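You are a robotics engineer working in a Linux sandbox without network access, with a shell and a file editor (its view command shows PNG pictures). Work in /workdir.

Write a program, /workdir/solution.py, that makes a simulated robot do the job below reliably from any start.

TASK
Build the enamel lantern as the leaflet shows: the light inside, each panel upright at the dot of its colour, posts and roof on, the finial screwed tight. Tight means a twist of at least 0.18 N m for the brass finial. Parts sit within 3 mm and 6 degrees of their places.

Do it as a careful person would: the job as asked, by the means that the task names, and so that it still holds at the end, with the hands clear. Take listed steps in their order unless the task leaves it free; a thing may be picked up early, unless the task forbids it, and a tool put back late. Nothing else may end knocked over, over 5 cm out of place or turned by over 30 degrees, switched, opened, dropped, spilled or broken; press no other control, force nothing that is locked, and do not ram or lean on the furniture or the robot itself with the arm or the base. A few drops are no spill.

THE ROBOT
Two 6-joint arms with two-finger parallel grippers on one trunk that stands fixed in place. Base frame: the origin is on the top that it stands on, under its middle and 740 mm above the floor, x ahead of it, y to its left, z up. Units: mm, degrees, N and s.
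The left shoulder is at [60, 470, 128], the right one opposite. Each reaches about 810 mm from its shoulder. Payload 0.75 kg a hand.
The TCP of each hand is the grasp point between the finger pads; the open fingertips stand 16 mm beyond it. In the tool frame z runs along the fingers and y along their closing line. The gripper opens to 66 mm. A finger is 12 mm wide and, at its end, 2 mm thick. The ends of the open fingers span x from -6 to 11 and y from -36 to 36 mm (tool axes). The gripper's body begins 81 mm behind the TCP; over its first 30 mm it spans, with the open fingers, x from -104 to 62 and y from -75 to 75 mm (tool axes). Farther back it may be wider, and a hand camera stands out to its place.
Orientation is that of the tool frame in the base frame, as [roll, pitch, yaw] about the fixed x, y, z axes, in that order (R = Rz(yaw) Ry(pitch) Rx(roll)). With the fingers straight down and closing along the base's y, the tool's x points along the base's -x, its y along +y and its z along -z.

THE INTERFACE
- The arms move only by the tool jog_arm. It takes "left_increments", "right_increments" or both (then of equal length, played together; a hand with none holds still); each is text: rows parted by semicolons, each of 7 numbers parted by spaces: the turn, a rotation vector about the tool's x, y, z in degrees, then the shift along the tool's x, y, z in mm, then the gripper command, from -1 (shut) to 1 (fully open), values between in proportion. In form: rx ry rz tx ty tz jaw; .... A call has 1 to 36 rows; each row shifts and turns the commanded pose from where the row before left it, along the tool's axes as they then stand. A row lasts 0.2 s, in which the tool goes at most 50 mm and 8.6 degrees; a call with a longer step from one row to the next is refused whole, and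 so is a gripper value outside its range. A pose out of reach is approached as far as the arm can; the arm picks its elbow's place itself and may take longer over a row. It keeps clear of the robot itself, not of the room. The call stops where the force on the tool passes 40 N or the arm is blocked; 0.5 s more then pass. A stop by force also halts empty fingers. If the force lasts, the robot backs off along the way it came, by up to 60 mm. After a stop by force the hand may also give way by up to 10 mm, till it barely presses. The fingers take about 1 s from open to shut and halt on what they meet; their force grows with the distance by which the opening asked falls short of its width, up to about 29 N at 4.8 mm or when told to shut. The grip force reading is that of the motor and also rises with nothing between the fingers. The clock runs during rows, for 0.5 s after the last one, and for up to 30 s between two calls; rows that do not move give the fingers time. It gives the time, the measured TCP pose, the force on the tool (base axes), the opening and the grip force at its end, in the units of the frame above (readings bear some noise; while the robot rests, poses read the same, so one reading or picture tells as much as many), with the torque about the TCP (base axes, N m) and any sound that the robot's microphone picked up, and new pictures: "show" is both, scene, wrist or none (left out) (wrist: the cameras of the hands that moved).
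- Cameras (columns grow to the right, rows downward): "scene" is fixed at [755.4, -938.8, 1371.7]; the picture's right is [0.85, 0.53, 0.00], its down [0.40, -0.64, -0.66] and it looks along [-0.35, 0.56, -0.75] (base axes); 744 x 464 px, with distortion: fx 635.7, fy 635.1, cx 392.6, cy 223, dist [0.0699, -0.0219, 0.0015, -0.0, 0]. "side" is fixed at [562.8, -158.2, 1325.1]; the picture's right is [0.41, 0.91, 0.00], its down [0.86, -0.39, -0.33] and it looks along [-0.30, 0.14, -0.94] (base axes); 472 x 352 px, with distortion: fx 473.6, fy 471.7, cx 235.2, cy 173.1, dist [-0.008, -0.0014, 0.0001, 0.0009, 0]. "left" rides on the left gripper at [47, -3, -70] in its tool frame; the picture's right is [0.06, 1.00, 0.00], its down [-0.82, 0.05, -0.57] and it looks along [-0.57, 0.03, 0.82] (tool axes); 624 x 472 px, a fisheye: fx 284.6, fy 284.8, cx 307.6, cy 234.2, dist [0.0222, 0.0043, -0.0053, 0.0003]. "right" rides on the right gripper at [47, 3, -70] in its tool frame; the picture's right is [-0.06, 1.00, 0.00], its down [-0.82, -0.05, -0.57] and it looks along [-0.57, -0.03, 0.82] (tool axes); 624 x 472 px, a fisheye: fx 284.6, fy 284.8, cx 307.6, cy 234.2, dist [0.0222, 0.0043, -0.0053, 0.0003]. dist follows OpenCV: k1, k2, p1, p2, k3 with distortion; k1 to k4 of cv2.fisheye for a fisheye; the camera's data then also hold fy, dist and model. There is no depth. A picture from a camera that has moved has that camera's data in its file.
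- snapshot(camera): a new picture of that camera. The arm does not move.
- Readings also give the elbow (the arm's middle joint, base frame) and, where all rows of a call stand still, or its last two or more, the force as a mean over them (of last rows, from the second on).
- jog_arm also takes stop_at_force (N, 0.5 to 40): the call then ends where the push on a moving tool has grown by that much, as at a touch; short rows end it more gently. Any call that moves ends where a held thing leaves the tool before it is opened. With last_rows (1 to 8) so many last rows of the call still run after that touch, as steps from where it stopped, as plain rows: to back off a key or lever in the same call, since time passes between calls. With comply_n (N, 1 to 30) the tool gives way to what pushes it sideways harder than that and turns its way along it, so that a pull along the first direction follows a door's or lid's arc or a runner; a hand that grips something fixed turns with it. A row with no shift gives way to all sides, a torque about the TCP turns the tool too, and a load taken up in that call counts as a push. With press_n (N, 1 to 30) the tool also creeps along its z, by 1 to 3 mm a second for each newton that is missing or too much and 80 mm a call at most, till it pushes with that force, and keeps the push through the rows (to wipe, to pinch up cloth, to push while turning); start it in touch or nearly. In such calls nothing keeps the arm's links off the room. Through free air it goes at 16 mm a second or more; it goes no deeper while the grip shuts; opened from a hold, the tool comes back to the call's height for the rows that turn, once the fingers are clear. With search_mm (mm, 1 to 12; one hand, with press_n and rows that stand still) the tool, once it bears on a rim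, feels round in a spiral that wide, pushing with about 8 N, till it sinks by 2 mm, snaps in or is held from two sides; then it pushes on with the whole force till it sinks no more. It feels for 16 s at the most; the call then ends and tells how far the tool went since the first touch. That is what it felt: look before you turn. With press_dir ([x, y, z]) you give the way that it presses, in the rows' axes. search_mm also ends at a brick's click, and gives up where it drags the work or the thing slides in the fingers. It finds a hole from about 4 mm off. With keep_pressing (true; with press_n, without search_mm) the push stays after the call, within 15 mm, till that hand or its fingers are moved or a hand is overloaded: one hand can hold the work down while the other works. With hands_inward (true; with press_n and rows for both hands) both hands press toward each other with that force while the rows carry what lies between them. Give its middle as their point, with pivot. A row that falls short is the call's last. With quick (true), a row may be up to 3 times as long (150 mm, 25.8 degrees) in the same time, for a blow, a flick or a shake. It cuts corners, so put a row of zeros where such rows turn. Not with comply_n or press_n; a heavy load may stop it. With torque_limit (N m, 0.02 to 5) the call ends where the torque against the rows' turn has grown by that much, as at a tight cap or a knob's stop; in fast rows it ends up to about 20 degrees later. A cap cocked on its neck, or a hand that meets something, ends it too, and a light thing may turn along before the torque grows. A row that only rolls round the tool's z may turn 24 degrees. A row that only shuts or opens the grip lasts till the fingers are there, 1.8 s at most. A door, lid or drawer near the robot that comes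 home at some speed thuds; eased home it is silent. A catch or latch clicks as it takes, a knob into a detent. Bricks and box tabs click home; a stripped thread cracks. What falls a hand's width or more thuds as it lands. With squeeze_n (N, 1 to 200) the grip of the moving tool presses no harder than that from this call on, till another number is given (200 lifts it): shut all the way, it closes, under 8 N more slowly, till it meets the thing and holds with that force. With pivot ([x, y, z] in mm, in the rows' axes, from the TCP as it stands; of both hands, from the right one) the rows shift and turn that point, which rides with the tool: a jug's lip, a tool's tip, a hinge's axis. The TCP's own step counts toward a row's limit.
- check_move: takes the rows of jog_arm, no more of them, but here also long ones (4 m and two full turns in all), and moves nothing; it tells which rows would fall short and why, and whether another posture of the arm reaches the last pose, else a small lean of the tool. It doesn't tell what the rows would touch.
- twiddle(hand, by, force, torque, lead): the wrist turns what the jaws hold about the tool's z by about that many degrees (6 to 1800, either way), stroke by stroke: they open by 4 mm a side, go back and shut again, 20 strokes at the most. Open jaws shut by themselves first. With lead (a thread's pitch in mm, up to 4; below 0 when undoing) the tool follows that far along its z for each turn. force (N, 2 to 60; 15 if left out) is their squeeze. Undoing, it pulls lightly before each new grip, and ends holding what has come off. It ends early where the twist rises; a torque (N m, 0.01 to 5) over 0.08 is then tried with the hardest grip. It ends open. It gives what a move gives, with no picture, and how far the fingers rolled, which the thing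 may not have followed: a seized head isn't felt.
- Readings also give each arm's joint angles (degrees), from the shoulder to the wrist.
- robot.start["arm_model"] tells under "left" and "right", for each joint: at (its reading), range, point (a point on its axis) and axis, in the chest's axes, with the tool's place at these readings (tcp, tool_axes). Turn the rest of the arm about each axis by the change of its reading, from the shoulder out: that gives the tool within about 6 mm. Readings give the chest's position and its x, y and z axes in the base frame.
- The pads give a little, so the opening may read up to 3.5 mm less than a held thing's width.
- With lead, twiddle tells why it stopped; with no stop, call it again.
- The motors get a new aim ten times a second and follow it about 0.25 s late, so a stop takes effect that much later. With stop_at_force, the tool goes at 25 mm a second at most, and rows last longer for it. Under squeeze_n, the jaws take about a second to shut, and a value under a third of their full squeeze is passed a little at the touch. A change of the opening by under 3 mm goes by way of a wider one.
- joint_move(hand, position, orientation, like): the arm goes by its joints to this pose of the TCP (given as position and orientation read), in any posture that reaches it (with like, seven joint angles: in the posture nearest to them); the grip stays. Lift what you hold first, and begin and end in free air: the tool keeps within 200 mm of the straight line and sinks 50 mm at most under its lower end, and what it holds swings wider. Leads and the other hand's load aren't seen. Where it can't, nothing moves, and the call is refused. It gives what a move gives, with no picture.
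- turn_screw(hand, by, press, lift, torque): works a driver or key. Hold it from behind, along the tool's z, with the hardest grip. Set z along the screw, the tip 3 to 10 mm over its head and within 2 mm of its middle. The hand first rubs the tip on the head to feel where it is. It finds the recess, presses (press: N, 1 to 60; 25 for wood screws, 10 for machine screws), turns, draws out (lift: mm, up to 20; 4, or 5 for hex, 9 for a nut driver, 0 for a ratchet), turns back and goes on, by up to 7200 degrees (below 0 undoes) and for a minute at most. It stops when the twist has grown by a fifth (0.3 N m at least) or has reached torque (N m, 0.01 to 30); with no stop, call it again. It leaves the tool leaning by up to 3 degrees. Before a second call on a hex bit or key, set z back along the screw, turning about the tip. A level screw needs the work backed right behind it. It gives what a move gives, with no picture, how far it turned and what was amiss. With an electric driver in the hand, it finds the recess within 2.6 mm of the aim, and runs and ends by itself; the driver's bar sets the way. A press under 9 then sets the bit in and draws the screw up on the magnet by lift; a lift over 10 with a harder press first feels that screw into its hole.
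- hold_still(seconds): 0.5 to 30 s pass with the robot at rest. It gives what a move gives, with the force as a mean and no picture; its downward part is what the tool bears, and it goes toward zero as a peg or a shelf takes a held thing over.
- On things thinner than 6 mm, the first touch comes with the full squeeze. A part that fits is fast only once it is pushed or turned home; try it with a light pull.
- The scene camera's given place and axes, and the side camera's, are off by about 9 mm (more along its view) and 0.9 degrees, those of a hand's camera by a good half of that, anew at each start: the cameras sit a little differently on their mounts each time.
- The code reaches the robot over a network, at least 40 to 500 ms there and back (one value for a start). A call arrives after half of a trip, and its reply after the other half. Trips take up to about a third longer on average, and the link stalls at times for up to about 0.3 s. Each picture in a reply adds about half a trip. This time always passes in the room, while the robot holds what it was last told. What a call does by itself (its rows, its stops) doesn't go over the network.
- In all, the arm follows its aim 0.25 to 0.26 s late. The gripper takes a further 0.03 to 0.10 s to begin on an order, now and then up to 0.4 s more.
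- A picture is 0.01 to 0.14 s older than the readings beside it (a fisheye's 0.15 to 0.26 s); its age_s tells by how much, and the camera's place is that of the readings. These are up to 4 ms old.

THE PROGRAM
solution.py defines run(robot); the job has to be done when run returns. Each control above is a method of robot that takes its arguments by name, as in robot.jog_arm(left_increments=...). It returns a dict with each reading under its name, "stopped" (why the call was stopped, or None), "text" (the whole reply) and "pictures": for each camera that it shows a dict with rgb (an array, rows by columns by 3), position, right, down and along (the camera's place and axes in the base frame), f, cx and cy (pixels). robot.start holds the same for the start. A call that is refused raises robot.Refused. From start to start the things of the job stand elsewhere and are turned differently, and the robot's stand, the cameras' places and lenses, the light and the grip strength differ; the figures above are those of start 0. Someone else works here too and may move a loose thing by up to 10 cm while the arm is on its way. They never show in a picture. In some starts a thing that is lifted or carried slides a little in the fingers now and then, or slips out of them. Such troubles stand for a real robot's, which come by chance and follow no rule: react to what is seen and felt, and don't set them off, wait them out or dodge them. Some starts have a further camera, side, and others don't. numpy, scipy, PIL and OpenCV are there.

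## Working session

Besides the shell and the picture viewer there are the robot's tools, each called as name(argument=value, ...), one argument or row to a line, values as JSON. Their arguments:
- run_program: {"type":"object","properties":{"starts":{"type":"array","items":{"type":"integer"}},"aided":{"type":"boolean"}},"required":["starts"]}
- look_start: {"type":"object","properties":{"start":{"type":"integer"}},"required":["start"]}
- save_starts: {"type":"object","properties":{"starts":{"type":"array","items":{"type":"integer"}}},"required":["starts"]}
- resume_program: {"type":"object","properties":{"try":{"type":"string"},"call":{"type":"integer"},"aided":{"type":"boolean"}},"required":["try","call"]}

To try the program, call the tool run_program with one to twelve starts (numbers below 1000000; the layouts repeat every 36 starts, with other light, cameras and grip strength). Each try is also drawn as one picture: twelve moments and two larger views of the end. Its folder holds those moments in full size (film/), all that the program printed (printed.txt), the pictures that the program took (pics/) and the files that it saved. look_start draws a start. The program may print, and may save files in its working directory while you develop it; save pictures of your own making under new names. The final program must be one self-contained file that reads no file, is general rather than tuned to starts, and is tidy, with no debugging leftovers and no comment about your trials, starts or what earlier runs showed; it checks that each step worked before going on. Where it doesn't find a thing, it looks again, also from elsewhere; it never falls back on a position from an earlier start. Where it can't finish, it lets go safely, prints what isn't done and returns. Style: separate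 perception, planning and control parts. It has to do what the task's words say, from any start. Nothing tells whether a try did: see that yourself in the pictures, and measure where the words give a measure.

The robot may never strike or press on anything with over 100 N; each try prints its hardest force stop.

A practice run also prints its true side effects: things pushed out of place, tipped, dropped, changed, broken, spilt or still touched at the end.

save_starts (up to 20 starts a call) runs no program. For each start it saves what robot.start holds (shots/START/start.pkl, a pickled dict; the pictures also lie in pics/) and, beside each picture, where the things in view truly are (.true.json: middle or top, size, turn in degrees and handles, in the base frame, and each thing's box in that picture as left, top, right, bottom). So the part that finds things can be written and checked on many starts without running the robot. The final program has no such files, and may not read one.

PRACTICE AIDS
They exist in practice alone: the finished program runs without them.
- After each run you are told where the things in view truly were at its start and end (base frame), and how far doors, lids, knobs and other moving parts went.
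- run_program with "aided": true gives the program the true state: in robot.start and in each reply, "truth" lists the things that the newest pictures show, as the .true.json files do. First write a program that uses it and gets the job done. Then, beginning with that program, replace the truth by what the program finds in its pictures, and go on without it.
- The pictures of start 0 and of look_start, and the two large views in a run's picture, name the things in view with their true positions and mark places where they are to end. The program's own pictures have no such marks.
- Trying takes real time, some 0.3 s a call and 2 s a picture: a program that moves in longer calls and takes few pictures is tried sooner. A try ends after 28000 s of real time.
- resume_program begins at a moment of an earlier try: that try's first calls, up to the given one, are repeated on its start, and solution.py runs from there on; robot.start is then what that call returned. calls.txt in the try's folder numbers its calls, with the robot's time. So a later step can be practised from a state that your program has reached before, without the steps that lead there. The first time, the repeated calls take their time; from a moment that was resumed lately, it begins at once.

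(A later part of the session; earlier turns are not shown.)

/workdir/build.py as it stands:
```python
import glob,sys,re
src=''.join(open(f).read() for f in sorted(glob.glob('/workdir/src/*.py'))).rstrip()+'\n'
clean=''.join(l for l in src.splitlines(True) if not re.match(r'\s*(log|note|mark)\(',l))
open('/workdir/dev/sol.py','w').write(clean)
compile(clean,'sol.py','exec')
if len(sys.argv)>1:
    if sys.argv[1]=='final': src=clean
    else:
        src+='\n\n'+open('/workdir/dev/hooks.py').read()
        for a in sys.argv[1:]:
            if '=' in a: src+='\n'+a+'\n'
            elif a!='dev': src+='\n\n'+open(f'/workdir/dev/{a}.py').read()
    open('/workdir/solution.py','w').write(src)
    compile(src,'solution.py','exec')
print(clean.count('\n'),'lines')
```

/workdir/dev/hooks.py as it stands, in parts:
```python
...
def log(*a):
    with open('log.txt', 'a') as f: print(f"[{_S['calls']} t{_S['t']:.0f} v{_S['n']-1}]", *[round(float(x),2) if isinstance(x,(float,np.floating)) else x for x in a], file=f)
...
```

```bash
cd /workdir && cat src/35_parts.py dev/t122.py dev/t116.py; sed -n 274,280p src/40_perception.py
```

```text
BASE = Base()
TRAY_TOP = 10.0


def rings(radii, heights, count=8):
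    return np.array([r * spoke + z * Z for r in radii for z in heights
                     for spoke in heading(np.arange(count) * 360 / count + z)])


def grid(xs, ys, zs):
    return np.array(list(itertools.product(xs, ys, zs)), float)


def grip(height, lean, roll=0, yaw=0):
    """The tool's pose in a part's frame with the pads across its axis at this height."""
    rotation = tool_rotation(yaw, lean, roll)
    return frame(rotation, height * Z - rotation @ PAD)


def grips(height, leans):
    return [grip(height, lean) for lean in leans]


ACROSS = (90, -90, 70, -70, 110, -110, 130, -130)  # the leans by which a long part is moved while it lies


class Part:
    """A loose part.  Its frame lies in the middle of its bottom, with z up as it is to stand.

    Each kind has a width between the fingers, grips to fit it by, balls that stand in for it when
    carried, stances in which it is laid out, and marks: (colour, weight, points) that tell it from
    its surroundings.  Its entry is the height above its seat at which it starts into the lantern."""
    turns = range(0, 360, 15)  # the turns about z that leave it the same
    run_up, aside = 30.0, 0.0  # how far above its entry and out from it the hand takes aim
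    beyond = 0.0  # how far beyond its seat, as seen from the camera, it is aimed
    bite = 4.5  # how far past its entry it must be to count as started in
    release, short = -2.0, 4.5  # the height above its seat to which it is led, and how far short it may stop
    slop = (0.3, 0.3, 0.1, 4, 4, 1.5)  # the twist by which it may differ from a stance
    give = (0.5, 8, 0.5, 3, 0.3, 4)  # the twist by which it may shift between the pads
    gape = 14.0  # by how much the fingers open wider than it
    leeway = (3.5, 3, 3)  # how far the hand may be off its grip
    raising_grips = []  # those by which it can be taken lying and set down standing
    table_grips = []  # those by which it can be moved on the table
    stances, lying = [np.eye(4)], []  # how it stands on the table, and how it lies there
    topples = False  # whether it may lie from the start
    retries = 2  # how often it is offered to its seat again before it is put down and gripped anew
    holder, picture = None, None

    def __init__(self, solid):
        self.solids, self.middle, self.height = [solid], solid.pose[:3, 3], 2 * solid.half[2]

    @property
    def opening(self):
        return self.width + self.gape

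    @property
    def creep(self):
        """Its give while nothing acts on it."""
        return self.give

    def foot_marks(self, eye):
        """Further marks that tell, from this eye, just where it ends."""
        return []

    def tipped(self, tilt, rise, step):
        """Stances with the axis tilted and the middle that high above the table."""
        return [shifted(spun(yaw) @ spun(tilt, Y), rise * Z) @ frame(position=-self.middle)
                for yaw in range(0, 360, step)]

    def rests(self, fallen=False):
        """Its stances on the table and on a tray."""
        stances = self.stances + self.lying * (fallen or self.topples)
        return [shifted(stance, level * Z) for level in (0, TRAY_TOP) for stance in stances]


class Lathe(Part):
    """A round part.  profile runs up its outside as (radius, height); each of its bands is a
    circle on it as (radius, height, normal, outward, tint), the directions as (radial, axial)."""
    profile, tint, bands = (), ANY, ()

    def __init__(self):
        self.profile = np.array(self.profile, float)
        super().__init__(Solid.cylinder(self.profile[:, 0].max(), 0, self.profile[-1, 1]))
        self.runs = np.diff(self.profile, axis=0)
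        self.normals = unit(self.runs[:, ::-1] * [1, -1])

    def edges(self, eye):
        spokes = heading(bearing(eye) + np.arange(0, 360, 9))

        def facing(normal, radius, height):
            return normal[0] * (spokes @ eye - radius) + normal[1] * (eye[2] - height) > 0

        def circle(radius, height, outward, tint):
            return Edges.of(radius * spokes + height * Z, np.cross(Z, spokes),
                            outward[0] * spokes + outward[1] * Z, tint)

        pieces = []
        for k, (normal, corner) in enumerate(zip(self.normals, self.profile)):
            cosine = (normal @ corner - normal[1] * eye[2]) / (normal[0] * norm(eye[:2]) + 1e-9)
            if abs(cosine) < 1:
                for spoke in heading(bearing(eye) + np.degrees(np.arccos(cosine)) * np.array([-1, 1])):
                    a, b, outward = (r * spoke + z * Z for r, z in (corner, self.profile[k + 1], normal))
                    pieces.append(Edges.line(a, b, outward, self.tint, int(norm(b - a) / 3) + 1))
            before = self.normals[k - 1]
            if k and self.runs[k] @ before < 0:
                folds = facing(normal, *corner) != facing(before, *corner)
                pieces.append(circle(*corner, normal + before, self.tint).where(folds))
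        outline = Edges.join(pieces)
        rays = outline.points[:, None] + np.arange(-30, 31, 2)[:, None] * unit(outline.points - eye)[:, None]
        depth = np.interp(rays[..., 2], *self.profile.T[::-1], 0, 0) - norm(rays[..., :2], axis=2)
        return Edges.join([outline.where(depth.max(1) < 0.6), *(
            circle(radius, height, outward, tint).where(facing(normal, *(0.15 * norm(eye) * np.array(normal)
                                                                        + (radius, height))))
            for radius, height, normal, outward, tint in self.bands)])


class Light(Lathe):
    name, width, tint, topples = "light", 39.0, BRIGHT, True
    entry, gape, retries = Base.ROD_TOP - Base.PLATE, 24.0, 1
    slop = (12, 12, 0.1, 4, 4, 4)
    profile = ((0, 0), (19.6, 0), (19.3, 32), (18, 34.3), (8.8, 37.6), (0, 37.61))
    bands = ((4.5, 37.6, (0, 1), (-1, 0), BRIGHT), (4.5, 0, (0, -1), (-1, 0), BRIGHT),
             (19.6, 8.2, (1, 0), (0, -1), (0.5, 0.3, -0.8)))

    def __init__(self):
        super().__init__()
        self.stances, self.lying = self.stances + self.tipped(26, 20, 60), self.tipped(90, 19.6, 30)
        around = np.vstack([rings((27,), (0, 19, 36)), rings((14,), (-8, 45))])
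        self.marks = [("cream", 0.7, rings((16,), (14, 22, 31))), ("cream", -0.6, around),
                      ("pale", 0.7, rings((17,), (2, 18, 31))), ("pale", -0.6, around)]
        self.balls = np.array([[0, 0, 19, 24.0]])
        self.grips = self.table_grips = grips(25, (50, 55, 45, 0, -45, 90, -90))
        self.raising_grips = grips(25, (50, -45))


class HangingLight(Light):
    """The light in the fingers, where anything may lie behind its lower rim."""
    bands = Light.bands[:2]

    def edges(self, eye):
        edges = super().edges(eye)
        rim = (edges.points[:, 2] < 0.1) & (norm(edges.points[:, :2], axis=1) > 19)
        return edges._replace(tint=np.where(rim[:, None], ANY, edges.tint))


class Finial(Lathe):
    name, width, tint, topples = "finial", 26.5, GLOSSY, True
    THREAD_START, PITCH = 182.4, 1.25
    entry, bite, run_up = Base.ROD_TOP - THREAD_START, 1.0, 20.0
    gape, give, leeway = 20.0, (0.2, 0.5, 0.2, 2, 0.3, 3), (1.8, 2.5, 1.7)
    slop = (12, 12, 0.1, 4, 4, 4)
    profile = ((0, 0), (11.2, 0), (11.2, 3), (13.25, 6.3), (13.25, 16), (11, 19.3), (6.2, 22.5), (8.4, 28.4),
               (5.2, 34.6), (1.4, 38.5), (0, 39))

    def __init__(self):
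        super().__init__()
        self.stances, self.lying = self.stances + self.tipped(111, 12, 30), self.tipped(90, 13.25, 30)
        self.marks = [("brass", 1, np.vstack([rings((10,), (3, 10, 16)), rings((4,), (27, 32), 6)])),
                      ("brass", -0.8, np.vstack([rings((18,), (3, 16)), rings((13,), (25, 35)), rings((8,), (-6,))]))]
        self.balls = np.array([[0, 0, 11, 15.0], [0, 0, 30, 9]])
        self.grips = [frame(tool_rotation(0), (2.5, 0, 20))]
        self.raising_grips = grips(12, (42, -45, -52, -58))
        self.table_grips = grips(12, (0, 25)) + self.raising_grips + grips(12, (90, -90, 110, -110, 125, -125))


class Post(Lathe):
    name, width, tint = "post", 16.0, RED
    entry, aside, beyond, release = Base.PIN_TOP - Base.RAIL_TOP, 14.0, 0.8, 12.0
    holder = Solid.cylinder(4, -10, 24)
    give, creep = (0.5, 3.5, 0.4, 0.7, 0.2, 3), (0.25, 0.4, 0.2, 0.3, 0.1, 0.5)
    profile = ((0, 0), (6.9, 0), (7.9, 1), (7.9, 104), (6.9, 105), (0, 105))
    bands = ((7.9, 6, (1, 0), (0, -1), (0, 1, 0)), (7.9, 15, (1, 0), (0, 1), (0, 1, 0)))

    def __init__(self):
        super().__init__()
        self.lying = self.tipped(90, 7.9, 10)
        self.marks = [("red", 1, rings((5,), (20, 45, 70, 90, 102), 4)),
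                      ("red", -0.7, rings((13,), (20, 60, 100, 112), 6))]
        self.balls = ball_row((0, 0, 8, 8), (0, 0, 97, 8), 10)
        self.grips = grips(97, (-25, -30, -15, -35, 0, -45))
        self.raising_grips = grips(97, (-45, -55, 45))
        self.table_grips = self.grips + self.raising_grips + [
            grip(height, lean) for lean in ACROSS for height in (52, 85, 20)]

    def foot_marks(self, eye):
        near_side = 7.9 * heading(bearing(eye) + np.arange(-45, 46, 15))
        return [("lacquer", weight, np.vstack([near_side + z * Z for z in heights])) for weight, heights in (
            (1.2, (3.5, 17, 19, 22)), (-0.75, (-2, -5, -8, -20)), (-1.05, (7.6, 10.5, 13.4)))]


class Panel(Part):
    """A panel, with x through its faces.  Its picture is painted from ellipses on a ground colour,
    each as (across, up, half width, half height, colour); tint tells the ground from the frame."""
    width, turns = 46.0, (0, 180)
    entry, release = Base.RAIL_TOP - Base.PLATE, 1.0
    slop = (0.2, 1, 5, 4, 4, 1.5)
    holder = Solid.box((-10, -22, -10), (10, 22, 15))
    STRADDLE = 42.0  # the opening that takes in both faces however it leans, and the grips for that
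    STRADDLES = [(0.02 * abs(lean) + 0.1 * abs(roll), grip(105, lean, roll, 90))
                 for lean, roll in itertools.product(range(-30, 31, 10), (0, 8, -8))]
    FACE = grid([3.15], np.r_[-21.6, np.linspace(-18, 18, 13), 21.6], np.linspace(3.5, 111.5, 28))
    PATTERN = grid([3.15], np.linspace(-18, 18, 15), np.linspace(9, 106, 50))

    def __init__(self, name="panel", tint=ANY, ground=None, ellipses=()):
        super().__init__(Solid.box((-3, -23, 0), (3, 23, 114)))
        self.name, self.tint = name, tint
        self.stances, self.lying = [spun(yaw) for yaw in range(0, 180, 10)], self.tipped(90, 3, 10)
        self.enamel = grid([0], np.linspace(-17, 17, 9), np.linspace(22, 104, 18))
        self.marks = [("enamel", 0.7, grid([0], (-18, -6, 6, 18), (25, 50, 75, 100))),
                      ("brass", 1, np.vstack([grid([0], range(-20, 21, 5), [113]),
                                              grid([0], (-22, 22), (30, 60, 85, 105))])),
                      ("enamel", -0.8, np.vstack([grid([0], (-29, 29), (30, 60, 90, 110)),
                                                  grid((-10, 10), (-15, 0, 15), (115, 125))]))]
        self.balls = np.c_[grid([0], (-20, -7, 7, 20), np.linspace(3, 111, 9)), np.full(36, 3.5)]
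        self.raising_grips = [self.flat_grip(105, lean) for lean in (45, -45, -55)]
        self.grips = grips(102, (0, -10, 8)) + grips(105, (0, -10, 8, -20))
        self.table_grips = self.grips + grips(105, (-30, 40)) + self.raising_grips + [
            self.flat_grip(height, lean) for lean in ACROSS for height in (57, 95, 19)]
        if ground:
            _, across, up = self.FACE.T
            paint = np.tile(np.array(ground, float), (len(up), 1))
            for y, z, wide, high, colour in ellipses:
                paint += ramp(np.hypot((across - y) / wide, (up - z) / high), 1.12, 0.88)[:, None] * (colour - paint)
            paint[(abs(across) > 20.2) | (abs(up - 58.1) > 51.1)] = 100, 78, 38
            self.picture = paint.reshape(15, 28, 3)

    @staticmethod
    def flat_grip(height, lean):
        """A grip on the lying panel that keeps the fingertips just off the table."""
        rise = abs(heading(lean)) @ (4.4, 2.8, 0) - 0.8
        return shifted(grip(height, lean), np.sign(lean) * rise * X)

    def edges(self, eye):
        """At a grazing angle the brass frame mirrors its background, so only the enamel's edge counts."""
        half, axes = np.array([2.9, 23, 57]), np.eye(3)
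        slant = abs(eye[0]) / norm(eye - self.middle)
        front = {(k, way): way * (eye - self.middle)[k] > half[k] for k in range(3) for way in (-1, 1)}
        pieces = []
        for (i, a), (j, b) in itertools.combinations(front, 2):
            rim, top = front[i, a] != front[j, b], (j, b) == (2, 1)
            if i != j and (rim and (top or slant > 0.22 or front[1, -1] or front[1, 1]) or top and front[i, a]):
                outward, along = a * axes[i] + b * axes[j], axes[3 - i - j] * half
                at = self.middle + outward * half
                pieces.append(Edges.line(at - along, at + along, outward, GLOSSY if rim else ANY,
                                         int(norm(along) / 4) + 7))
        if slant > 0.06:
            face, side, end = [3.15 * np.sign(eye[0]), 0, 58.1], 20.2 * Y, 51.1 * Z
            pieces += [Edges.line(face + out - along, face + out + along, out, self.tint, int(norm(along) / 3) + 6)
                       for out, along in [(side, end), (-side, end), (-end, side), (end, side)][:3 + (slant > 0.22)]]
        return Edges.join(pieces)


class Roof(Part):
    """The roof, with x toward a corner."""
    name, width, turns = "roof", 34.0, range(0, 360, 60)
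    SEAT = 127.7
    entry, gape, give, retries = 53.0, 24.0, (1.5, 6, 5, 3, 0.5, 4), 0
    slop = (1, 1, 4, 4, 4, 1.5)
    RIB = np.array([(90, 0, 12.8), (72, 0, 14.5), (54, 0, 18.8), (36, 0, 24.6), (22, 0, 31.7)])
    hub = Solid.cylinder(17, 20, 46)

    def __init__(self):
        super().__init__(Solid.cylinder(90, 0, 16))
        self.solids += [Solid.cylinder(55, 0, 24), self.hub]
        self.height = 46.0
        self.stances = [spun(yaw) for yaw in range(0, 60, 4)]
        ribs = np.vstack([self.RIB @ turn(a * Z).T for a in self.turns])
        faces = np.vstack([self.RIB * [0.8, 1, 1] @ turn((a + 30) * Z).T for a in self.turns])
        self.marks = [("teal", 1, faces), ("brass", 0.6, ribs), ("brass", 0.3, rings((11,), (46,))),
                      ("teal", -0.5, 88 * heading(Base.SIDES) + 10 * Z)]
        self.balls = np.c_[np.vstack([rings((84,), (8,), 24), rings((50,), (12,), 8)]), np.full(32, 8.0)]
        self.grips = self.table_grips = [grip(41, lean, yaw=yaw) for lean in (0, 15, -15, 30, -30) for yaw in (30, 0)]

    def edges(self, eye):
        pieces = []
        for angle in self.turns:
            rib = self.RIB @ turn(angle * Z).T
            for a, b in zip(rib, rib[1:]):
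                side = unit(np.cross(b - a, eye - a))
                if unit(eye - a) @ unit(np.cross(heading(angle + 90), b - a)) > 0.15:
                    pieces += [Edges.line(a + 1.3 * way, b + 1.3 * way, way, GOLDEN, 4) for way in (side, -side)]
            if eye[2] > 0.4 * norm(eye):
                pieces.append(Edges.line((81.2, -40, 10), (81.2, 40, 10), X, ANY, 12).turned(turn((angle + 30) * Z)))
        top = [Edges.circle(46 * Z, 17, ANY, 30), Edges.circle(46 * Z, 4.65, BRIGHT, 12, -1)]
        return Edges.join([Edges.join(pieces).seen_past([self.hub], eye), *top] if pieces else top)


class Roofed:
    """The base and the roof as one shape, given the parts that are fitted, each with its seat."""

    def __init__(self, riders):
        self.seat = next(seat for part, seat in riders if part is ROOF)
        self.solids = [solid.moved(seat) for part, seat in riders for solid in part.solids]
        self.finial = [solid.moved(seat) for part, seat in riders if part is FINIAL for solid in part.solids]

    def edges(self, eye):
        roof = ROOF.edges(carry(inv(self.seat), eye)).moved(self.seat)
        return Edges.join([BASE.edges(eye).seen_past(self.solids, eye), roof.seen_past(self.finial, eye)])


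LIGHT, FINIAL, POST, ROOF, ANY_PANEL = Light(), Finial(), Post(), Roof(), Panel()
PINK, IVORY, NAVY, OCHRE = (143, 86, 78), (160, 142, 112), (43, 36, 52), (150, 120, 70)
PANELS = {
    "yellow": Panel("yellow panel", ANY, (146, 116, 25), [
        (0, 91.5, 12, 12, PINK), (0, 62, 8.8, 8.8, IVORY), (0, 33, 12, 12, PINK),
        (0, 91.5, 4.5, 4.5, OCHRE), (0, 62, 3.8, 3.8, OCHRE), (0, 33, 4.5, 4.5, OCHRE)]),
    "blue": Panel("blue panel", (-0.5, -0.35, 0.75), (20, 21, 66), [
        (0, 99.5, 6.4, 6.4, (112, 20, 12)), (-10.5, 55, 8, 7, IVORY), (11, 52, 8.5, 8.5, IVORY),
        (-0.5, 56, 3.5, 14, IVORY)]),
    "teal": Panel("teal panel", (-0.78, 0.15, 0.55), (26, 65, 64), [
        (-4, 93.5, 11.5, 9, NAVY), (8.5, 87, 6.5, 9, NAVY), (0.7, 63, 13, 8, (45, 60, 30)),
        (-4, 35, 11.5, 9, NAVY), (8.5, 28.5, 6.5, 9, NAVY)]),
}


from t116 import *
w,steps,st=world('048_start149',72);th=[t for t in w.things if t.lost][0]
V=list(load('048_start149',[9,10,11],final=False)[0].values())
t=time.time();p=find_stance(th.part,th.middle,45,V,w.solids(th));print(carry(p,th.part.middle),p[:3,:3],time.time()-t)
show([zoom(v,carry(p,th.part.middle),110,[(E(th.part,p,v),(255,0,255))],size=520,r=14) for v in V],3)
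from nv import *
P={p.name:p for p in (LIGHT, FINIAL, POST, ROOF, *PANELS.values())}
def world(r,c):
    st=pickle.load(open(f'/workdir/runs/{r}/m/{c}.pkl','rb'));w=World()
    w.base_pose, w.dots, w.clutter = st['base'], st['dots'], [Solid(*s) for s in st['clutter']]
    w.anchor = shifted(levelled(w.base_pose), -w.base_pose[2, 3] * Z)
    w.things=[Thing(**dict(t,part=P[t['part']])) for t in st['things']]
    return w,[(P[n],s) for n,s in st['steps']],st
if __name__=='__main__':
    w,steps,st=world('043_start167',296);th=w.things[st['loads']['left'][0]];th.lost=True
    w.set_base(w.base_pose@motion([-0.34,-0.18,0.12,-1.72,-1.14,-2.02]))
    V=list(load('043_start167',[187,188,189],final=False)[0].values())
    for p,s in steps:
        if p is POST and w.is_open(p,s):
            seat=w.base_pose@s;m,q=try_place(POST,seat,V,w.solids(th),np.minimum(POST.slop,2));print(norm((seat-th.pose)[:2,3]).round(),round(m,2),twist(inv(seat)@q),polish(POST,seat,V,np.minimum(POST.slop,2),w.solids(th))[0], sum(presence(POST,seat,v,w.solids(th)) for v in V))
    pivot, inner = pose @ frame(position=shape.middle), frame(position=-shape.middle)
    score, best = shake(lambda trials: marks_score(shape.marks, pivot @ motions(trials) @ inner, views, masks)
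                        - 0.004 * ((trials / spread) ** 2).sum(1), np.zeros(6), spread, 10)
    return score, pivot @ motion(best) @ inner


# colours and outline tell, from 0 to about 1, how much what is seen there looks like the part.
```

```bash
cd /workdir && python3 build.py final && cat dev/nv.py && grep -H "inspect .* panel" runs/0[34]*/log.txt | cut -c1-170 | head -40
```

```text
2622 lines
from ld import *
import sys,os
SH={p.name:p for p in(BASE,LIGHT,FINIAL,POST,ANY_PANEL,ROOF,*PANELS.values())}
def notes(r,i):
    f=rundir(r)+f'/v/{i}.note';return [(SH[n],p) for n,p in pickle.load(open(f,'rb'))] if os.path.exists(f) else []
def one(r,i,mode='',size=440):
    v=load(r,[i],final=False)[0][i];N=notes(r,i)
    pts=[(E(s,p,v),(0,255,255) if s is BASE else (255,0,255)) for s,p in N] if 'n' not in mode else []
    if 'f' in mode or not N: return draw(v,pts,s=size/472,r=12)
    s,p=N[0];u=v.project(carry(p,s.solids[0].moved(np.eye(4)).outline()));lo,hi=u.min(0),u.max(0);h=max((hi-lo).max()*.58,45)
    if 'b' in mode: lo=hi=v.project(p[:3,3]);h=45
    c=(lo+hi)/2;return draw(v,pts,(c[0]-h,c[1]-h,2*h,2*h),size/(2*h),r=16)
if __name__=='__main__':
    r=sys.argv[1];ims=[];size=440;cols=4
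    for a in sys.argv[2:]:
        if a.startswith('s='): size=int(a[2:]);continue
        if a.startswith('c='): cols=int(a[2:]);continue
        if '_' in a: r=a;continue
        ims.append(one(r,int(a.rstrip('fnb')),a.lstrip('0123456789'),size))
    show(ims,min(cols,len(ims)))
runs/031_start73/log.txt:[57 t234 v43] inspect yellow panel True [ 120.77 -278.2    63.03] [-0.09 -0.02  1.  ]
runs/031_start73/log.txt:[68 t275 v49] inspect yellow panel True [  51.45 -283.11   66.78] [ 0. -0.  1.]
runs/031_start88/log.txt:[83 t330 v59] inspect blue panel True [ 204.36 -269.49   66.44] [-0.15 -0.    0.99]
runs/036_start115/log.txt:[194 t886 v127] inspect teal panel False [321.21  58.86  74.31] [-0.  0.  1.]
runs/036_start115/log.txt:[217 t978 v148] inspect teal panel True [292.71 117.28  65.07] [-0.18 -0.04  0.98]
runs/036_start115/log.txt:[337 t1552 v222] inspect teal panel True [267.02 122.06  68.94] [0.36 0.2  0.91]
runs/036_start115/log.txt:[345 t1591 v228] inspect teal panel True [234.76  89.16  74.8 ] [ 0.09  0.15 -0.98]
runs/036_start117/log.txt:[85 t378 v62] inspect teal panel True [ 199.58 -190.73   66.21] [0. 0. 1.]
runs/036_start117/log.txt:[93 t410 v68] inspect teal panel True [ 199.95 -190.74   66.08] [-0.  0.  1.]
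runs/036_start117/log.txt:[101 t443 v74] inspect teal panel True [ 199.79 -190.36   66.26] [-0. -0.  1.]
runs/036_start117/log.txt:[109 t476 v80] inspect teal panel True [ 199.64 -190.6    66.18] [ 0. -0.  1.]
runs/036_start120/log.txt:[53 t204 v42] inspect teal panel True [ 210.01 -180.92   66.21] [-0.05  0.03  1.  ]
runs/036_start120/log.txt:[61 t236 v48] inspect teal panel True [ 209.99 -180.69   66.03] [-0.05  0.02  1.  ]
runs/036_start120/log.txt:[69 t267 v54] inspect teal panel True [ 204.98 -178.26   66.38] [ 0.04 -0.02  1.  ]
runs/036_start120/log.txt:[77 t300 v60] inspect teal panel True [ 206.35 -178.91   66.3 ] [ 0. -0.  1.]
runs/037_start133/log.txt:[275 t1109 v170] inspect teal panel True [118.22  61.07  74.97] [ 0.13 -0.14  0.98]
runs/038_start144/log.txt:[138 t580 v96] inspect teal panel True [144.69 -56.3   12.48] [0.8  0.57 0.17]
runs/038_start144/log.txt:[168 t688 v108] inspect teal panel False [ 272.06 -178.38   65.18] [0. 0. 1.]
runs/038_start144/log.txt:[184 t744 v123] inspect teal panel True [301.05  52.66  53.23] [-0.33  0.3   0.89]
runs/038_start149/log.txt:[71 t314 v52] inspect blue panel False [ 200.38 -278.95   82.99] [-0.    0.01  1.  ]
runs/038_start149/log.txt:[87 t374 v67] inspect blue panel True [88.32 77.83  2.42] [-0.95 -0.31  0.  ]
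runs/038_start155/log.txt:[103 t395 v69] inspect blue panel True [  48.81 -191.93   66.25] [-0. -0.  1.]
runs/042_start145/log.txt:[58 t227 v8] inspect yellow panel True [126.6  -39.92   3.41] [-0.49  0.87 -0.01]
runs/042_start145/log.txt:[84 t337 v22] inspect blue panel True [ -0.28 -81.18  31.56] [0.04 0.87 0.49]
runs/042_start145/log.txt:[111 t444 v37] inspect teal panel True [ 183.68 -150.6    20.19] [-0.08 -0.98  0.21]
runs/042_start145/log.txt:[146 t570 v54] inspect teal panel True [ 294.97 -206.55   22.66] [0.98 0.05 0.17]
runs/042_start145/log.txt:[166 t637 v63] inspect teal panel True [ 340.16 -252.19    7.35] [ 0.97  0.1  -0.21]
runs/042_start145/log.txt:[192 t721 v73] inspect teal panel True [278.54 -82.76   2.74] [0.73 0.69 0.  ]
runs/043_start158/log.txt:[57 t233 v43] inspect teal panel True [ 199.93 -193.94   65.58] [-0. -0.  1.]
runs/043_start163/log.txt:[229 t898 v115] inspect yellow panel True [ 132.35 -262.08   66.65] [-0. -0.  1.]
runs/047_start177/log.txt:[94 t388 v65] inspect teal panel True [ 184.26 -195.72   26.76] [1.   0.   0.01]
runs/048_start149/log.txt:[78 t330 v11] inspect blue panel True [ 250.79 -275.17   16.95] [-1.   -0.02  0.02]
```

```bash
cd /workdir && cat src/80_fitting.py
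```

```text
# ----------------------------------------------------------------------------------------------
# Control: handling the parts
# ----------------------------------------------------------------------------------------------

class Fitter:
    """Moves parts with the hand that is at work: into its fingers, and from there to the table or to their seats."""
    # Where a part is aimed, about its seat, till it goes in.
    PROBES = [0 * X, 0 * X, *(r * heading(a + 30 * r) for r in (1.8, 3.6) for a in (0, 180, 60, 240, 120, 300))]

    def __init__(self, surveyor):
        self.surveyor, self.world = surveyor, surveyor.world
        self.seat, self.spin = None, np.eye(4)  # where the load is to go, and its turn about its axis there

    @property
    def hand(self):
        return self.surveyor.hand

    def arrive(self, pose):
        return self.hand.arrive(self.hand.router(self.world), pose)

    def sight(self, thing, view):
        """Finds a thing anew from above, just before it is taken."""
        part = thing.part
        if thing.pose[2, 2] > 0.99:
            spread, pivot = np.minimum(part.slop, (2, 2, 5, 4, 4, 2)), None
        else:
            spread, pivot = (1.5, 1.5, 3, 4, 4, 1.5), frame(position=thing.middle)
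        seen = track(part, thing.pose, view, spread, pivot, self.world.solids(thing))
        note('pick', view, part, seen.pose)
        log('pick', thing, seen.colours, seen.outline, twist(inv(thing.pose) @ seen.pose))
        if seen.outline < 0.15 or seen.outline < 0.38 and seen.colours < max(0.15, 0.6 - seen.outline):
            thing.seat, thing.lost = None, True
            raise Trouble(f"the {thing} is not where it was")
        thing.pose = seen.pose

    def pick(self, thing, hold):
        """Takes the thing by this hold and lifts it."""
        hand, part = self.hand, thing.part
        hand.asked_opening = part.opening
        self.sight(thing, self.arrive(way_down(thing.pose @ hold)[0]))
        for heed in (1, 0.5, 0.5, 0.5):
            hand.run_in(way_down(thing.pose @ hold), heed=heed)
            miss = inv(thing.pose @ hold) @ hand.pose
            log('  at grasp', twist(miss))
            if norm(miss[:3, 3] / part.leeway) < 1:
                break
        hand.set_opening(0)
        hand.thing, hand.held, hand.imprint = thing, squared(part, inv(hand.pose) @ thing.pose), None
        if not hand.firm:
            hand.set_opening(part.opening)
            raise Trouble(f"the {thing} is not in the fingers")
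        if thing.seat is None:
            thing.home, height = thing.pose, RUN_UP
        else:
            thing.seat, height = None, part.entry + part.run_up
        self.see_load(hand.rise(height, look=True))
        self.check_grip()

    def check_grip(self):
        if not self.hand.firm:
            raise Trouble(f"the {self.hand.thing} has slid too far in the fingers")

    def see_load(self, view, hemmed_in=False, at_rest=False):
        """Finds how the load lies in the hand; it may have slid.  Hemmed in by other parts it is
        easily mistaken, so there only a plain sight counts for that.  It is at rest if it has
        been neither carried nor pushed since it was last seen."""
        hand, thing, part = self.hand, self.hand.thing, self.hand.thing.part
        if not hand.loaded:
            raise Trouble(f"the {thing} is not in the fingers")
        pads, blockers = view.tool @ frame(position=PAD), self.world.solids(thing)
        gives = part.creep if at_rest else part.give, np.maximum(part.give, (0, 5, 0, 5, 0, 7))
        seen, slid = (track(part, view.tool @ hand.held, view, give, pads, blockers, hand.imprint) for give in gives)
        if slid.outline > max(seen.outline + 0.15, 0.5 * hemmed_in):
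            log('  wider', seen.colours, seen.outline, slid.colours, slid.outline, twist(inv(seen.pose) @ slid.pose))
            seen = slid
        note('held', view, part, seen.pose)
        log('  held', hand.opening, seen.colours, seen.outline, (inv(view.tool) @ seen.pose)[:3, 3], twist(inv(view.tool @ hand.held) @ seen.pose)[[0, 1, 5]])
        if max(seen.colours, seen.outline) < 0.15:
            raise Trouble(f"the {thing} does not lie in the hand as it should")
        hand.held, thing.pose = inv(view.tool) @ seen.pose, seen.pose
        if hand.imprint is None and isinstance(part, Panel):
            hand.imprint, = imprints(part, seen.pose[None], view)

    def plan_way(self, way):
        hand = self.hand
        spin = plan_delivery(hand.arm, self.world, hand.thing, hand.held, hand.joints, way, self.spin)
        if spin is None:
            raise Trouble(f"the {hand.thing} cannot be brought there as it is held")
        self.spin = spin

    def set_down(self, place):
        """Stands the load at a place on the table, or on the tray if there is one."""
        hand, thing = self.hand, self.hand.thing

        def above(height):
            return shifted(place, height * Z) @ self.spin @ inv(hand.held)

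        self.plan_way(way_down(place, RUN_UP + TRAY_TOP))
        self.see_load(self.arrive(above(RUN_UP + TRAY_TOP)))
        hand.run_in([above(RUN_UP + TRAY_TOP), above(2 * TRAY_TOP)])
        for level in (TRAY_TOP, 0):
            hand.slide([above(level - 5)], 2.5, heed=0)
            rest = (hand.pose @ hand.held)[:3, 3]
            log('  set down', level, rest)
            if rest[2] - place[2, 3] > level - 2:
                break
        hand.pause()
        hand.set_opening(thing.part.opening)
        thing.pose, hand.thing = frame((place @ self.spin)[:3, :3], rest), None
        hand.rise(RUN_UP)

    def put_back(self):
        """Sets the load down at a free spot, else where it came from."""
        hand, thing = self.hand, self.hand.thing
        ways = itertools.islice(free_spots(self.world, thing, [np.eye(4)]), 0 if thing.part is ROOF else 30)
        self.set_down(next((way[-1] for way in ways
                            if plan_delivery(hand.arm, self.world, thing, hand.held, hand.joints, way, self.spin)
                            is not None), thing.home))

    def over_seat(self, offset):
        """The tool's pose that puts the load at this offset from its seat."""
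        return self.world.base_pose @ self.seat @ frame(position=offset) @ self.spin @ inv(self.hand.held)

    def placement(self):
        """The load's pose in the frame of its seat."""
        return inv(self.world.base_pose @ self.seat) @ self.hand.pose @ self.hand.held

    def offset(self):
        return self.placement()[:3, 3]

    def see_both(self, view, hemmed_in=True, at_rest=False):
        """Finds the load and the lantern in one view, unless the load hides it."""
        hand, thing = self.hand, self.hand.thing
        self.see_load(view, hemmed_in, at_rest)
        self.check_grip()
        if thing.part is LIGHT:
            thing.pose = light_slant(thing.pose, view)
            hand.held = inv(view.tool) @ thing.pose
        if thing.part is not ROOF:
            self.surveyor.see_lantern(view)
        log('   seen', self.offset())

    def take_aim(self, aim):
        """Runs in toward the seat till the load hovers over this point of it, or as near as a few
        runs bring it.  A part that has to pass between others tries that out beside them first."""
        part = self.hand.thing.part
        for count, aside in enumerate([part.aside / 2] * bool(part.aside) + [0] * 5):
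            offsets = [pose[:3, 3] for pose in way_in(part, frame(position=aim + aside * X))[:3]]
            view = self.hand.run_in([self.over_seat(offset) for offset in offsets], heed=0.5 if count else 1, look=True)
            self.see_both(view, at_rest=count > 0)
            if not aside and norm((self.offset() - offsets[-1]) * [1, 1, 0.3]) < 1 + 0.15 * count:
                return

    def lead_in(self, seat):
        """Carries the load to its seat in the base and starts it in."""
        hand, part = self.hand, self.hand.thing.part
        self.seat, way = seat, way_in(part, self.world.base_pose @ seat)
        self.plan_way(way)
        log(' insert', hand.thing, hand.side, hand.reach(self.over_seat((0, 0, 0))), angle_between(hand.held[:3, 2], -Z))
        view = hand.travel(hand.router(self.world), hand.reach(way[0] @ self.spin @ inv(hand.held)), look=True)
        self.see_both(view, hemmed_in=False)
        ahead = unit((inv(way[0]) @ hand.pose)[:3, 0] * [-1, -1, 0])
        for aim in self.PROBES:
            self.take_aim(aim + part.beyond * ahead)
            hand.sink(self.offset()[2] - part.entry + 8, 2.5)
            log('   tried', self.offset(), hand.reply[hand.side + '_force'])
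            depth = part.entry - self.offset()[2]
            if depth > part.bite:
                return
            hand.sink(-18, 4)
            if depth < -2 * HOVER:
                break  # it has met something above its seat's rim
        raise Trouble(f"the {hand.thing} does not go in")

    def put_home(self):
        """Lowers the load that is started in, lets go of it and checks that it sits there."""
        hand, world, thing, part = self.hand, self.world, self.hand.thing, self.hand.thing.part
        x, y, _ = self.offset() / 2
        for again in (0, 1, 1):
            heights = [self.offset()[2] + 4] * 2 * again + [part.release]
            view = hand.slide([self.over_seat((x, y, z)) for z in heights], 4, heed=0, look=True)
            with contextlib.suppress(Trouble):  # the seat now guides it, and it is checked once it is let go
                self.see_both(view)
            log('   home', self.offset(), hand.reply[hand.side + '_force'], bearing((inv(self.spin) @ self.placement())[:3, 0]))
            stuck = self.offset()[2] > max(part.release, 0) + part.short
            turned = part is ROOF and abs(bearing((inv(self.spin) @ self.placement())[:3, 0])) > 2.2
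            if not stuck and not turned:
                break
        if stuck:
            hand.rise(part.entry + part.run_up - self.offset()[2])
            raise Trouble(f"the {thing} does not go all the way in")
        hand.set_opening(part.width + 5)
        world.set_seat(thing, world.base_pose @ self.seat @ self.spin)
        hand.thing = None
        view = hand.rise(part.run_up, look=True)
        if part is not ROOF:
            self.surveyor.see_lantern(view)
        seen = track(part, thing.pose, view, [2, 4, 2, 1, 1, 4], thing.pose, world.thing_solids(thing))
        note('done', view, part, seen.pose)
        log('  RELEASED', seen.colours, seen.outline, twist(inv(thing.pose) @ seen.pose))
        if max(seen.colours, seen.outline) > 0.15 and -4.5 < seen.pose[2, 3] - thing.pose[2, 3] < 6:
            return
        if isinstance(part, (Panel, Post)):  # these are hard to make out from straight above
            self.surveyor.audit()
        else:
            thing.seat, thing.lost = None, True
            raise Trouble(f"the {thing} does not sit in its place")

    def straighten(self, panel):
        """Brings a leaning panel upright between the fingers, which stop just short of gripping it."""
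        side, hold = plan_approach(self.surveyor.arms(), self.world, panel, way_down(panel.pose), Panel.STRADDLES,
                                   Panel.STRADDLE)
        hand = self.surveyor.use(side)
        hand.asked_opening = Panel.STRADDLE
        self.surveyor.see_lantern(self.arrive(way_down(panel.pose @ hold)[0]))
        hand.run_in(way_down(panel.pose @ hold))
        for gap in (8, 11.5, 15, 24):
            hand.set_opening(gap + 10 * abs(hold[2, 1]))
        hand.rise(RUN_UP)

    def back_off(self):
        """Gets the hand clear after a mishap; a load that has left the fingers counts as lost."""
        hand = self.hand
        hand.imprint = None
        if hand.thing is not None and not hand.loaded:
            hand.thing.lost, hand.thing = True, None
        elif hand.thing is None and hand.asked_opening == 0:
            hand.set_opening(hand.opening + 8)
        if hand.router(self.world).clearance(hand.joints) < TRANSIT_MARGIN or any(t.lost for t in self.world.things):
            hand.rise(2 * RUN_UP)


class Screwer:
    """Turns the finial, which sits on the start of its thread, down and tight."""
    SEATED = ROOF.SEAT + ROOF.height + 5.5  # below this height the finial may be on the roof
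    TIGHT, ENOUGH = 0.27, 0.2  # the twist aimed at, and the least that is accepted, in N m
    # Where its foot is held in the tool frame, and how far off it may be.  A deep grip slips later.
    SHALLOW, DEEP = ((2.5, 0, 20), (1.5, 1.5, 1.7)), ((2.5, 0, 18.6), (1.7, 1.8, 1.2))

    def __init__(self, surveyor, finial):
        self.surveyor, self.world, self.hand, self.finial = surveyor, surveyor.world, surveyor.hand, finial
        self.first, self.last = wrist_range(self.hand.arm, self.grip(self.SHALLOW[0]))
        self.frictions = []  # the wrist's own, felt while it turns back

    def grip(self, foot):
        """The tool's pose that has the finial's foot at this point, with the hand turned as it is."""
        rotation = tool_rotation(bearing(-self.hand.arm.pose(self.hand.aim)[:3, 0]))
        return frame(rotation, self.finial.pose[:3, 3] - rotation @ foot)

    def regrip(self, foot, leeway):
        """Opens, turns back and grips the finial anew; returns where it lies in the tool frame."""
        hand, finial = self.hand, self.finial
        hand.set_opening(FINIAL.opening)
        angle = self.first - hand.wrist
        hand.roll(angle, 20)
        if angle < -8:
            self.frictions.append(-hand.twisting)
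        turned = self.grip(foot)[:3, :3]
        for heed in (1, 0.6, 0.5, 0.5, 0.5, 0.5, 0.5):
            view = hand.run_in(way_down(frame(turned, finial.pose[:3, 3] - turned @ foot), 12), heed=heed, look=True)
            self.surveyor.see_lantern(view)
            seen = track(FINIAL, finial.pose, view, (0.2, 0.2, 0.2, 2, 2, 1))
            place = (inv(view.tool) @ seen.pose)[:3, 3]
            note('screw', view, FINIAL, seen.pose)
            log('  regrip', seen.outline, place, (inv(self.world.base_pose) @ seen.pose)[:3, 3])
            if seen.outline < 0.35:
                raise Trouble("the finial is not where it was")
            self.world.set_seat(finial, seen.pose)
            if norm((place - foot) / leeway) < 1:
                hand.set_opening(0)
                if abs(hand.opening - FINIAL.width + 1) > 2:
                    raise Trouble("the finial is not in the fingers")
                return place * [1, 0, 1]
        raise Trouble("the fingers do not get round the finial")

    def run_down(self):
        """Turns stroke by stroke till the finial meets the roof."""
        hand, finial = self.hand, self.finial
        stroke = self.last - self.first
        lead = FINIAL.PITCH * stroke / 360
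        for _ in range(int(12 / lead)):
            about = self.regrip(*self.SHALLOW)
            push = 3 * (finial.seat[2, 3] > FINIAL.THREAD_START - 1.5)
            try:
                hand.roll(self.last - hand.wrist, 8, about, lead + push, torque_limit=0.13)
                self.world.set_seat(finial, shifted(finial.pose, -lead * Z))
                log('  stroke', hand.twisting, finial.seat[2, 3])
            except Stop as stop:
                if "torque" not in str(stop):
                    raise
                if finial.seat[2, 3] < self.SEATED:
                    return
        raise Trouble("the finial does not go down its thread")

    def tighten(self):
        """Turns in small steps and feels the twist after each; returns the most that it held twice running."""
        hand, best = self.hand, 0
        for grip_place in (self.SHALLOW, self.DEEP, self.DEEP, self.DEEP):
            about, twists = self.regrip(*grip_place), [0]
            friction = np.clip(np.median(self.frictions or [0.15]), 0.07, 0.2)
            for _ in range(10):
                hand.roll(5, 2, about)
                twists.append(hand.twisting - friction)
                best = max(best, np.mean(twists[-2:]))
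                log('  twist', twists[-1], friction, hand.opening, hand.reply.get('heard'))
                if best >= self.TIGHT:
                    return best
        return best

    def screw(self):
        self.run_down()
        reached = self.tighten()
        self.hand.set_opening(FINIAL.opening)
        self.hand.rise(2 * FINIAL.run_up)
        if reached < self.ENOUGH:
            raise Trouble(f"the finial takes a twist of only {reached:.2f} N m")
        return reached
```

```bash
cd /workdir/dev && cat ld.py | head -60 && cat > t123.py <<'EOF'
from t116 import *
import re,glob
cases=[]
for f in sorted(glob.glob('/workdir/runs/0[34]*/log.txt')):
    for l in open(f):
        m=re.match(r'\[(\d+) t\d+ v(\d+)\] inspect (\w+ panel) True \[(.*?)\] \[(.*?)\]',l)
        if m: cases.append((f.split('/')[-2],int(m[1]),int(m[2]),m[3],np.array(m[4].split(),float),np.array(m[5].split(),float)))
for c in cases:
    ms=sorted(int(os.path.basename(p)[:-4]) for p in glob.glob(f'/workdir/runs/{c[0]}/m/*.pkl'))
    print(c[:4],c[4],[m for m in ms if m<=c[1]][-1:])
EOF
python3 t123.py
```

```text
from sol import *
import sol,pickle,glob,time
np.set_printoptions(precision=2,suppress=True,linewidth=200)
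D0=pickle.load(open('/workdir/shots/0/start.pkl','rb'))
def rundir(r):
    return r if r.startswith('/') else '/workdir/runs/'+r
def load(r,idx=None,final=True):
    r=rundir(r);n=len(glob.glob(r+'/v/*.pkl'));out={}
    cal=pickle.load(open(r+'/cal.pkl','rb')) if final else None
    for i in (range(n) if idx is None else idx):
        d=pickle.load(open(f'{r}/v/{i%n}.pkl','rb'));a=Arm(d["side"],D0)
        a.offsets,a.shift,a.mount=cal[d['side']] if final else d['cal']
        v=View(a,d['joints'],d['opening'],d['pic']);v.truth=d['truth'];v.n=i;v.extra=d;out[i]=v
    return out,(cal['base'] if final else None)
def ortho(v,z,low,high,res=2):
    xs=np.arange(high[0],low[0],-res);ys=np.arange(high[1],low[1],-res)
    P=np.stack(np.meshgrid(xs,ys,[z],indexing='ij'),-1)[:,:,0]*1.
    uv=v.project(P);return (sample(v.rgb,uv)*sample(v.clear,uv)[...,None]).astype(np.uint8)
def draw(v,pts=(),box=None,s=1,gamma=.75,label=None,r=14):
    im=v.rgb
    if box is None: box=(0,0,im.shape[1],im.shape[0])
    M=np.array([[s,0,-box[0]*s],[0,s,-box[1]*s]],float)
    c=cv2.warpAffine(im.astype(np.uint8),M,(int(round(box[2]*s)),int(round(box[3]*s))),flags=cv2.INTER_CUBIC);c=(255*(c/255.)**gamma).astype(np.uint8)
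    for P,col in pts:
        if len(P):
          for q in (v.project(np.asarray(P,float).reshape(-1,3))-box[:2])*s:
            if np.all(abs(q)<5000): cv2.circle(c,(int(q[0]*16),int(q[1]*16)),r,col,-1,cv2.LINE_AA,4)
    cv2.putText(c,str(getattr(v,'n','') if label is None else label),(3,14),0,.5,(255,255,0),1)
    return c
def zoom(v,centre,radius,pts=(),size=330,**k):
    u=v.project(np.array(centre,float));h=radius/norm(v.eye-centre)*290
    return draw(v,pts,(u[0]-h,u[1]-h,2*h,2*h),size/(2*h),**k)
def show(ims,cols=3):
    h=max(i.shape[0] for i in ims);w=max(i.shape[1] for i in ims);S=np.zeros((h*((len(ims)+cols-1)//cols),w*cols,3),np.uint8)
    for k,i in enumerate(ims): S[k//cols*h:k//cols*h+i.shape[0],k%cols*w:k%cols*w+i.shape[1]]=i
    cv2.imwrite('/workdir/pics/m.png',S[...,::-1])
def E(shape,pose,v): return carry(pose,shape.edges(carry(inv(pose),v.eye)).points)
('031_start73', 57, 43, 'yellow panel') [ 120.77 -278.2    63.03] [51]
('031_start73', 68, 49, 'yellow panel') [  51.45 -283.11   66.78] [62]
('031_start88', 83, 59, 'blue panel') [ 204.36 -269.49   66.44] [77]
('036_start115', 217, 148, 'teal panel') [292.71 117.28  65.07] [187]
('036_start115', 337, 222, 'teal panel') [267.02 122.06  68.94] [331]
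('036_start115', 345, 228, 'teal panel') [234.76  89.16  74.8 ] [345]
('036_start117', 85, 62, 'teal panel') [ 199.58 -190.73   66.21] [79]
('036_start117', 93, 68, 'teal panel') [ 199.95 -190.74   66.08] [87]
('036_start117', 101, 74, 'teal panel') [ 199.79 -190.36   66.26] [95]
('036_start117', 109, 80, 'teal panel') [ 199.64 -190.6    66.18] [103]
('036_start120', 53, 42, 'teal panel') [ 210.01 -180.92   66.21] [47]
('036_start120', 61, 48, 'teal panel') [ 209.99 -180.69   66.03] [55]
('036_start120', 69, 54, 'teal panel') [ 204.98 -178.26   66.38] [63]
('036_start120', 77, 60, 'teal panel') [ 206.35 -178.91   66.3 ] [71]
('037_start133', 275, 170, 'teal panel') [118.22  61.07  74.97] [275]
('038_start144', 138, 96, 'teal panel') [144.69 -56.3   12.48] [132]
('038_start144', 184, 123, 'teal panel') [301.05  52.66  53.23] [162]
('038_start149', 87, 67, 'blue panel') [88.32 77.83  2.42] [65]
('038_start155', 103, 69, 'blue panel') [  48.81 -191.93   66.25] [97]
('042_start145', 58, 8, 'yellow panel') [126.6  -39.92   3.41] [52]
('042_start145', 84, 22, 'blue panel') [ -0.28 -81.18  31.56] [78]
('042_start145', 111, 37, 'teal panel') [ 183.68 -150.6    20.19] [105]
('042_start145', 146, 54, 'teal panel') [ 294.97 -206.55   22.66] [140]
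('042_start145', 166, 63, 'teal panel') [ 340.16 -252.19    7.35] [160]
('042_start145', 192, 73, 'teal panel') [278.54 -82.76   2.74] [192]
('043_start158', 57, 43, 'teal panel') [ 199.93 -193.94   65.58] [51]
('043_start163', 229, 115, 'yellow panel') [ 132.35 -262.08   66.65] [223]
('047_start177', 94, 65, 'teal panel') [ 184.26 -195.72   26.76] [88]
('048_start149', 78, 11, 'blue panel') [ 250.79 -275.17   16.95] [72]
```

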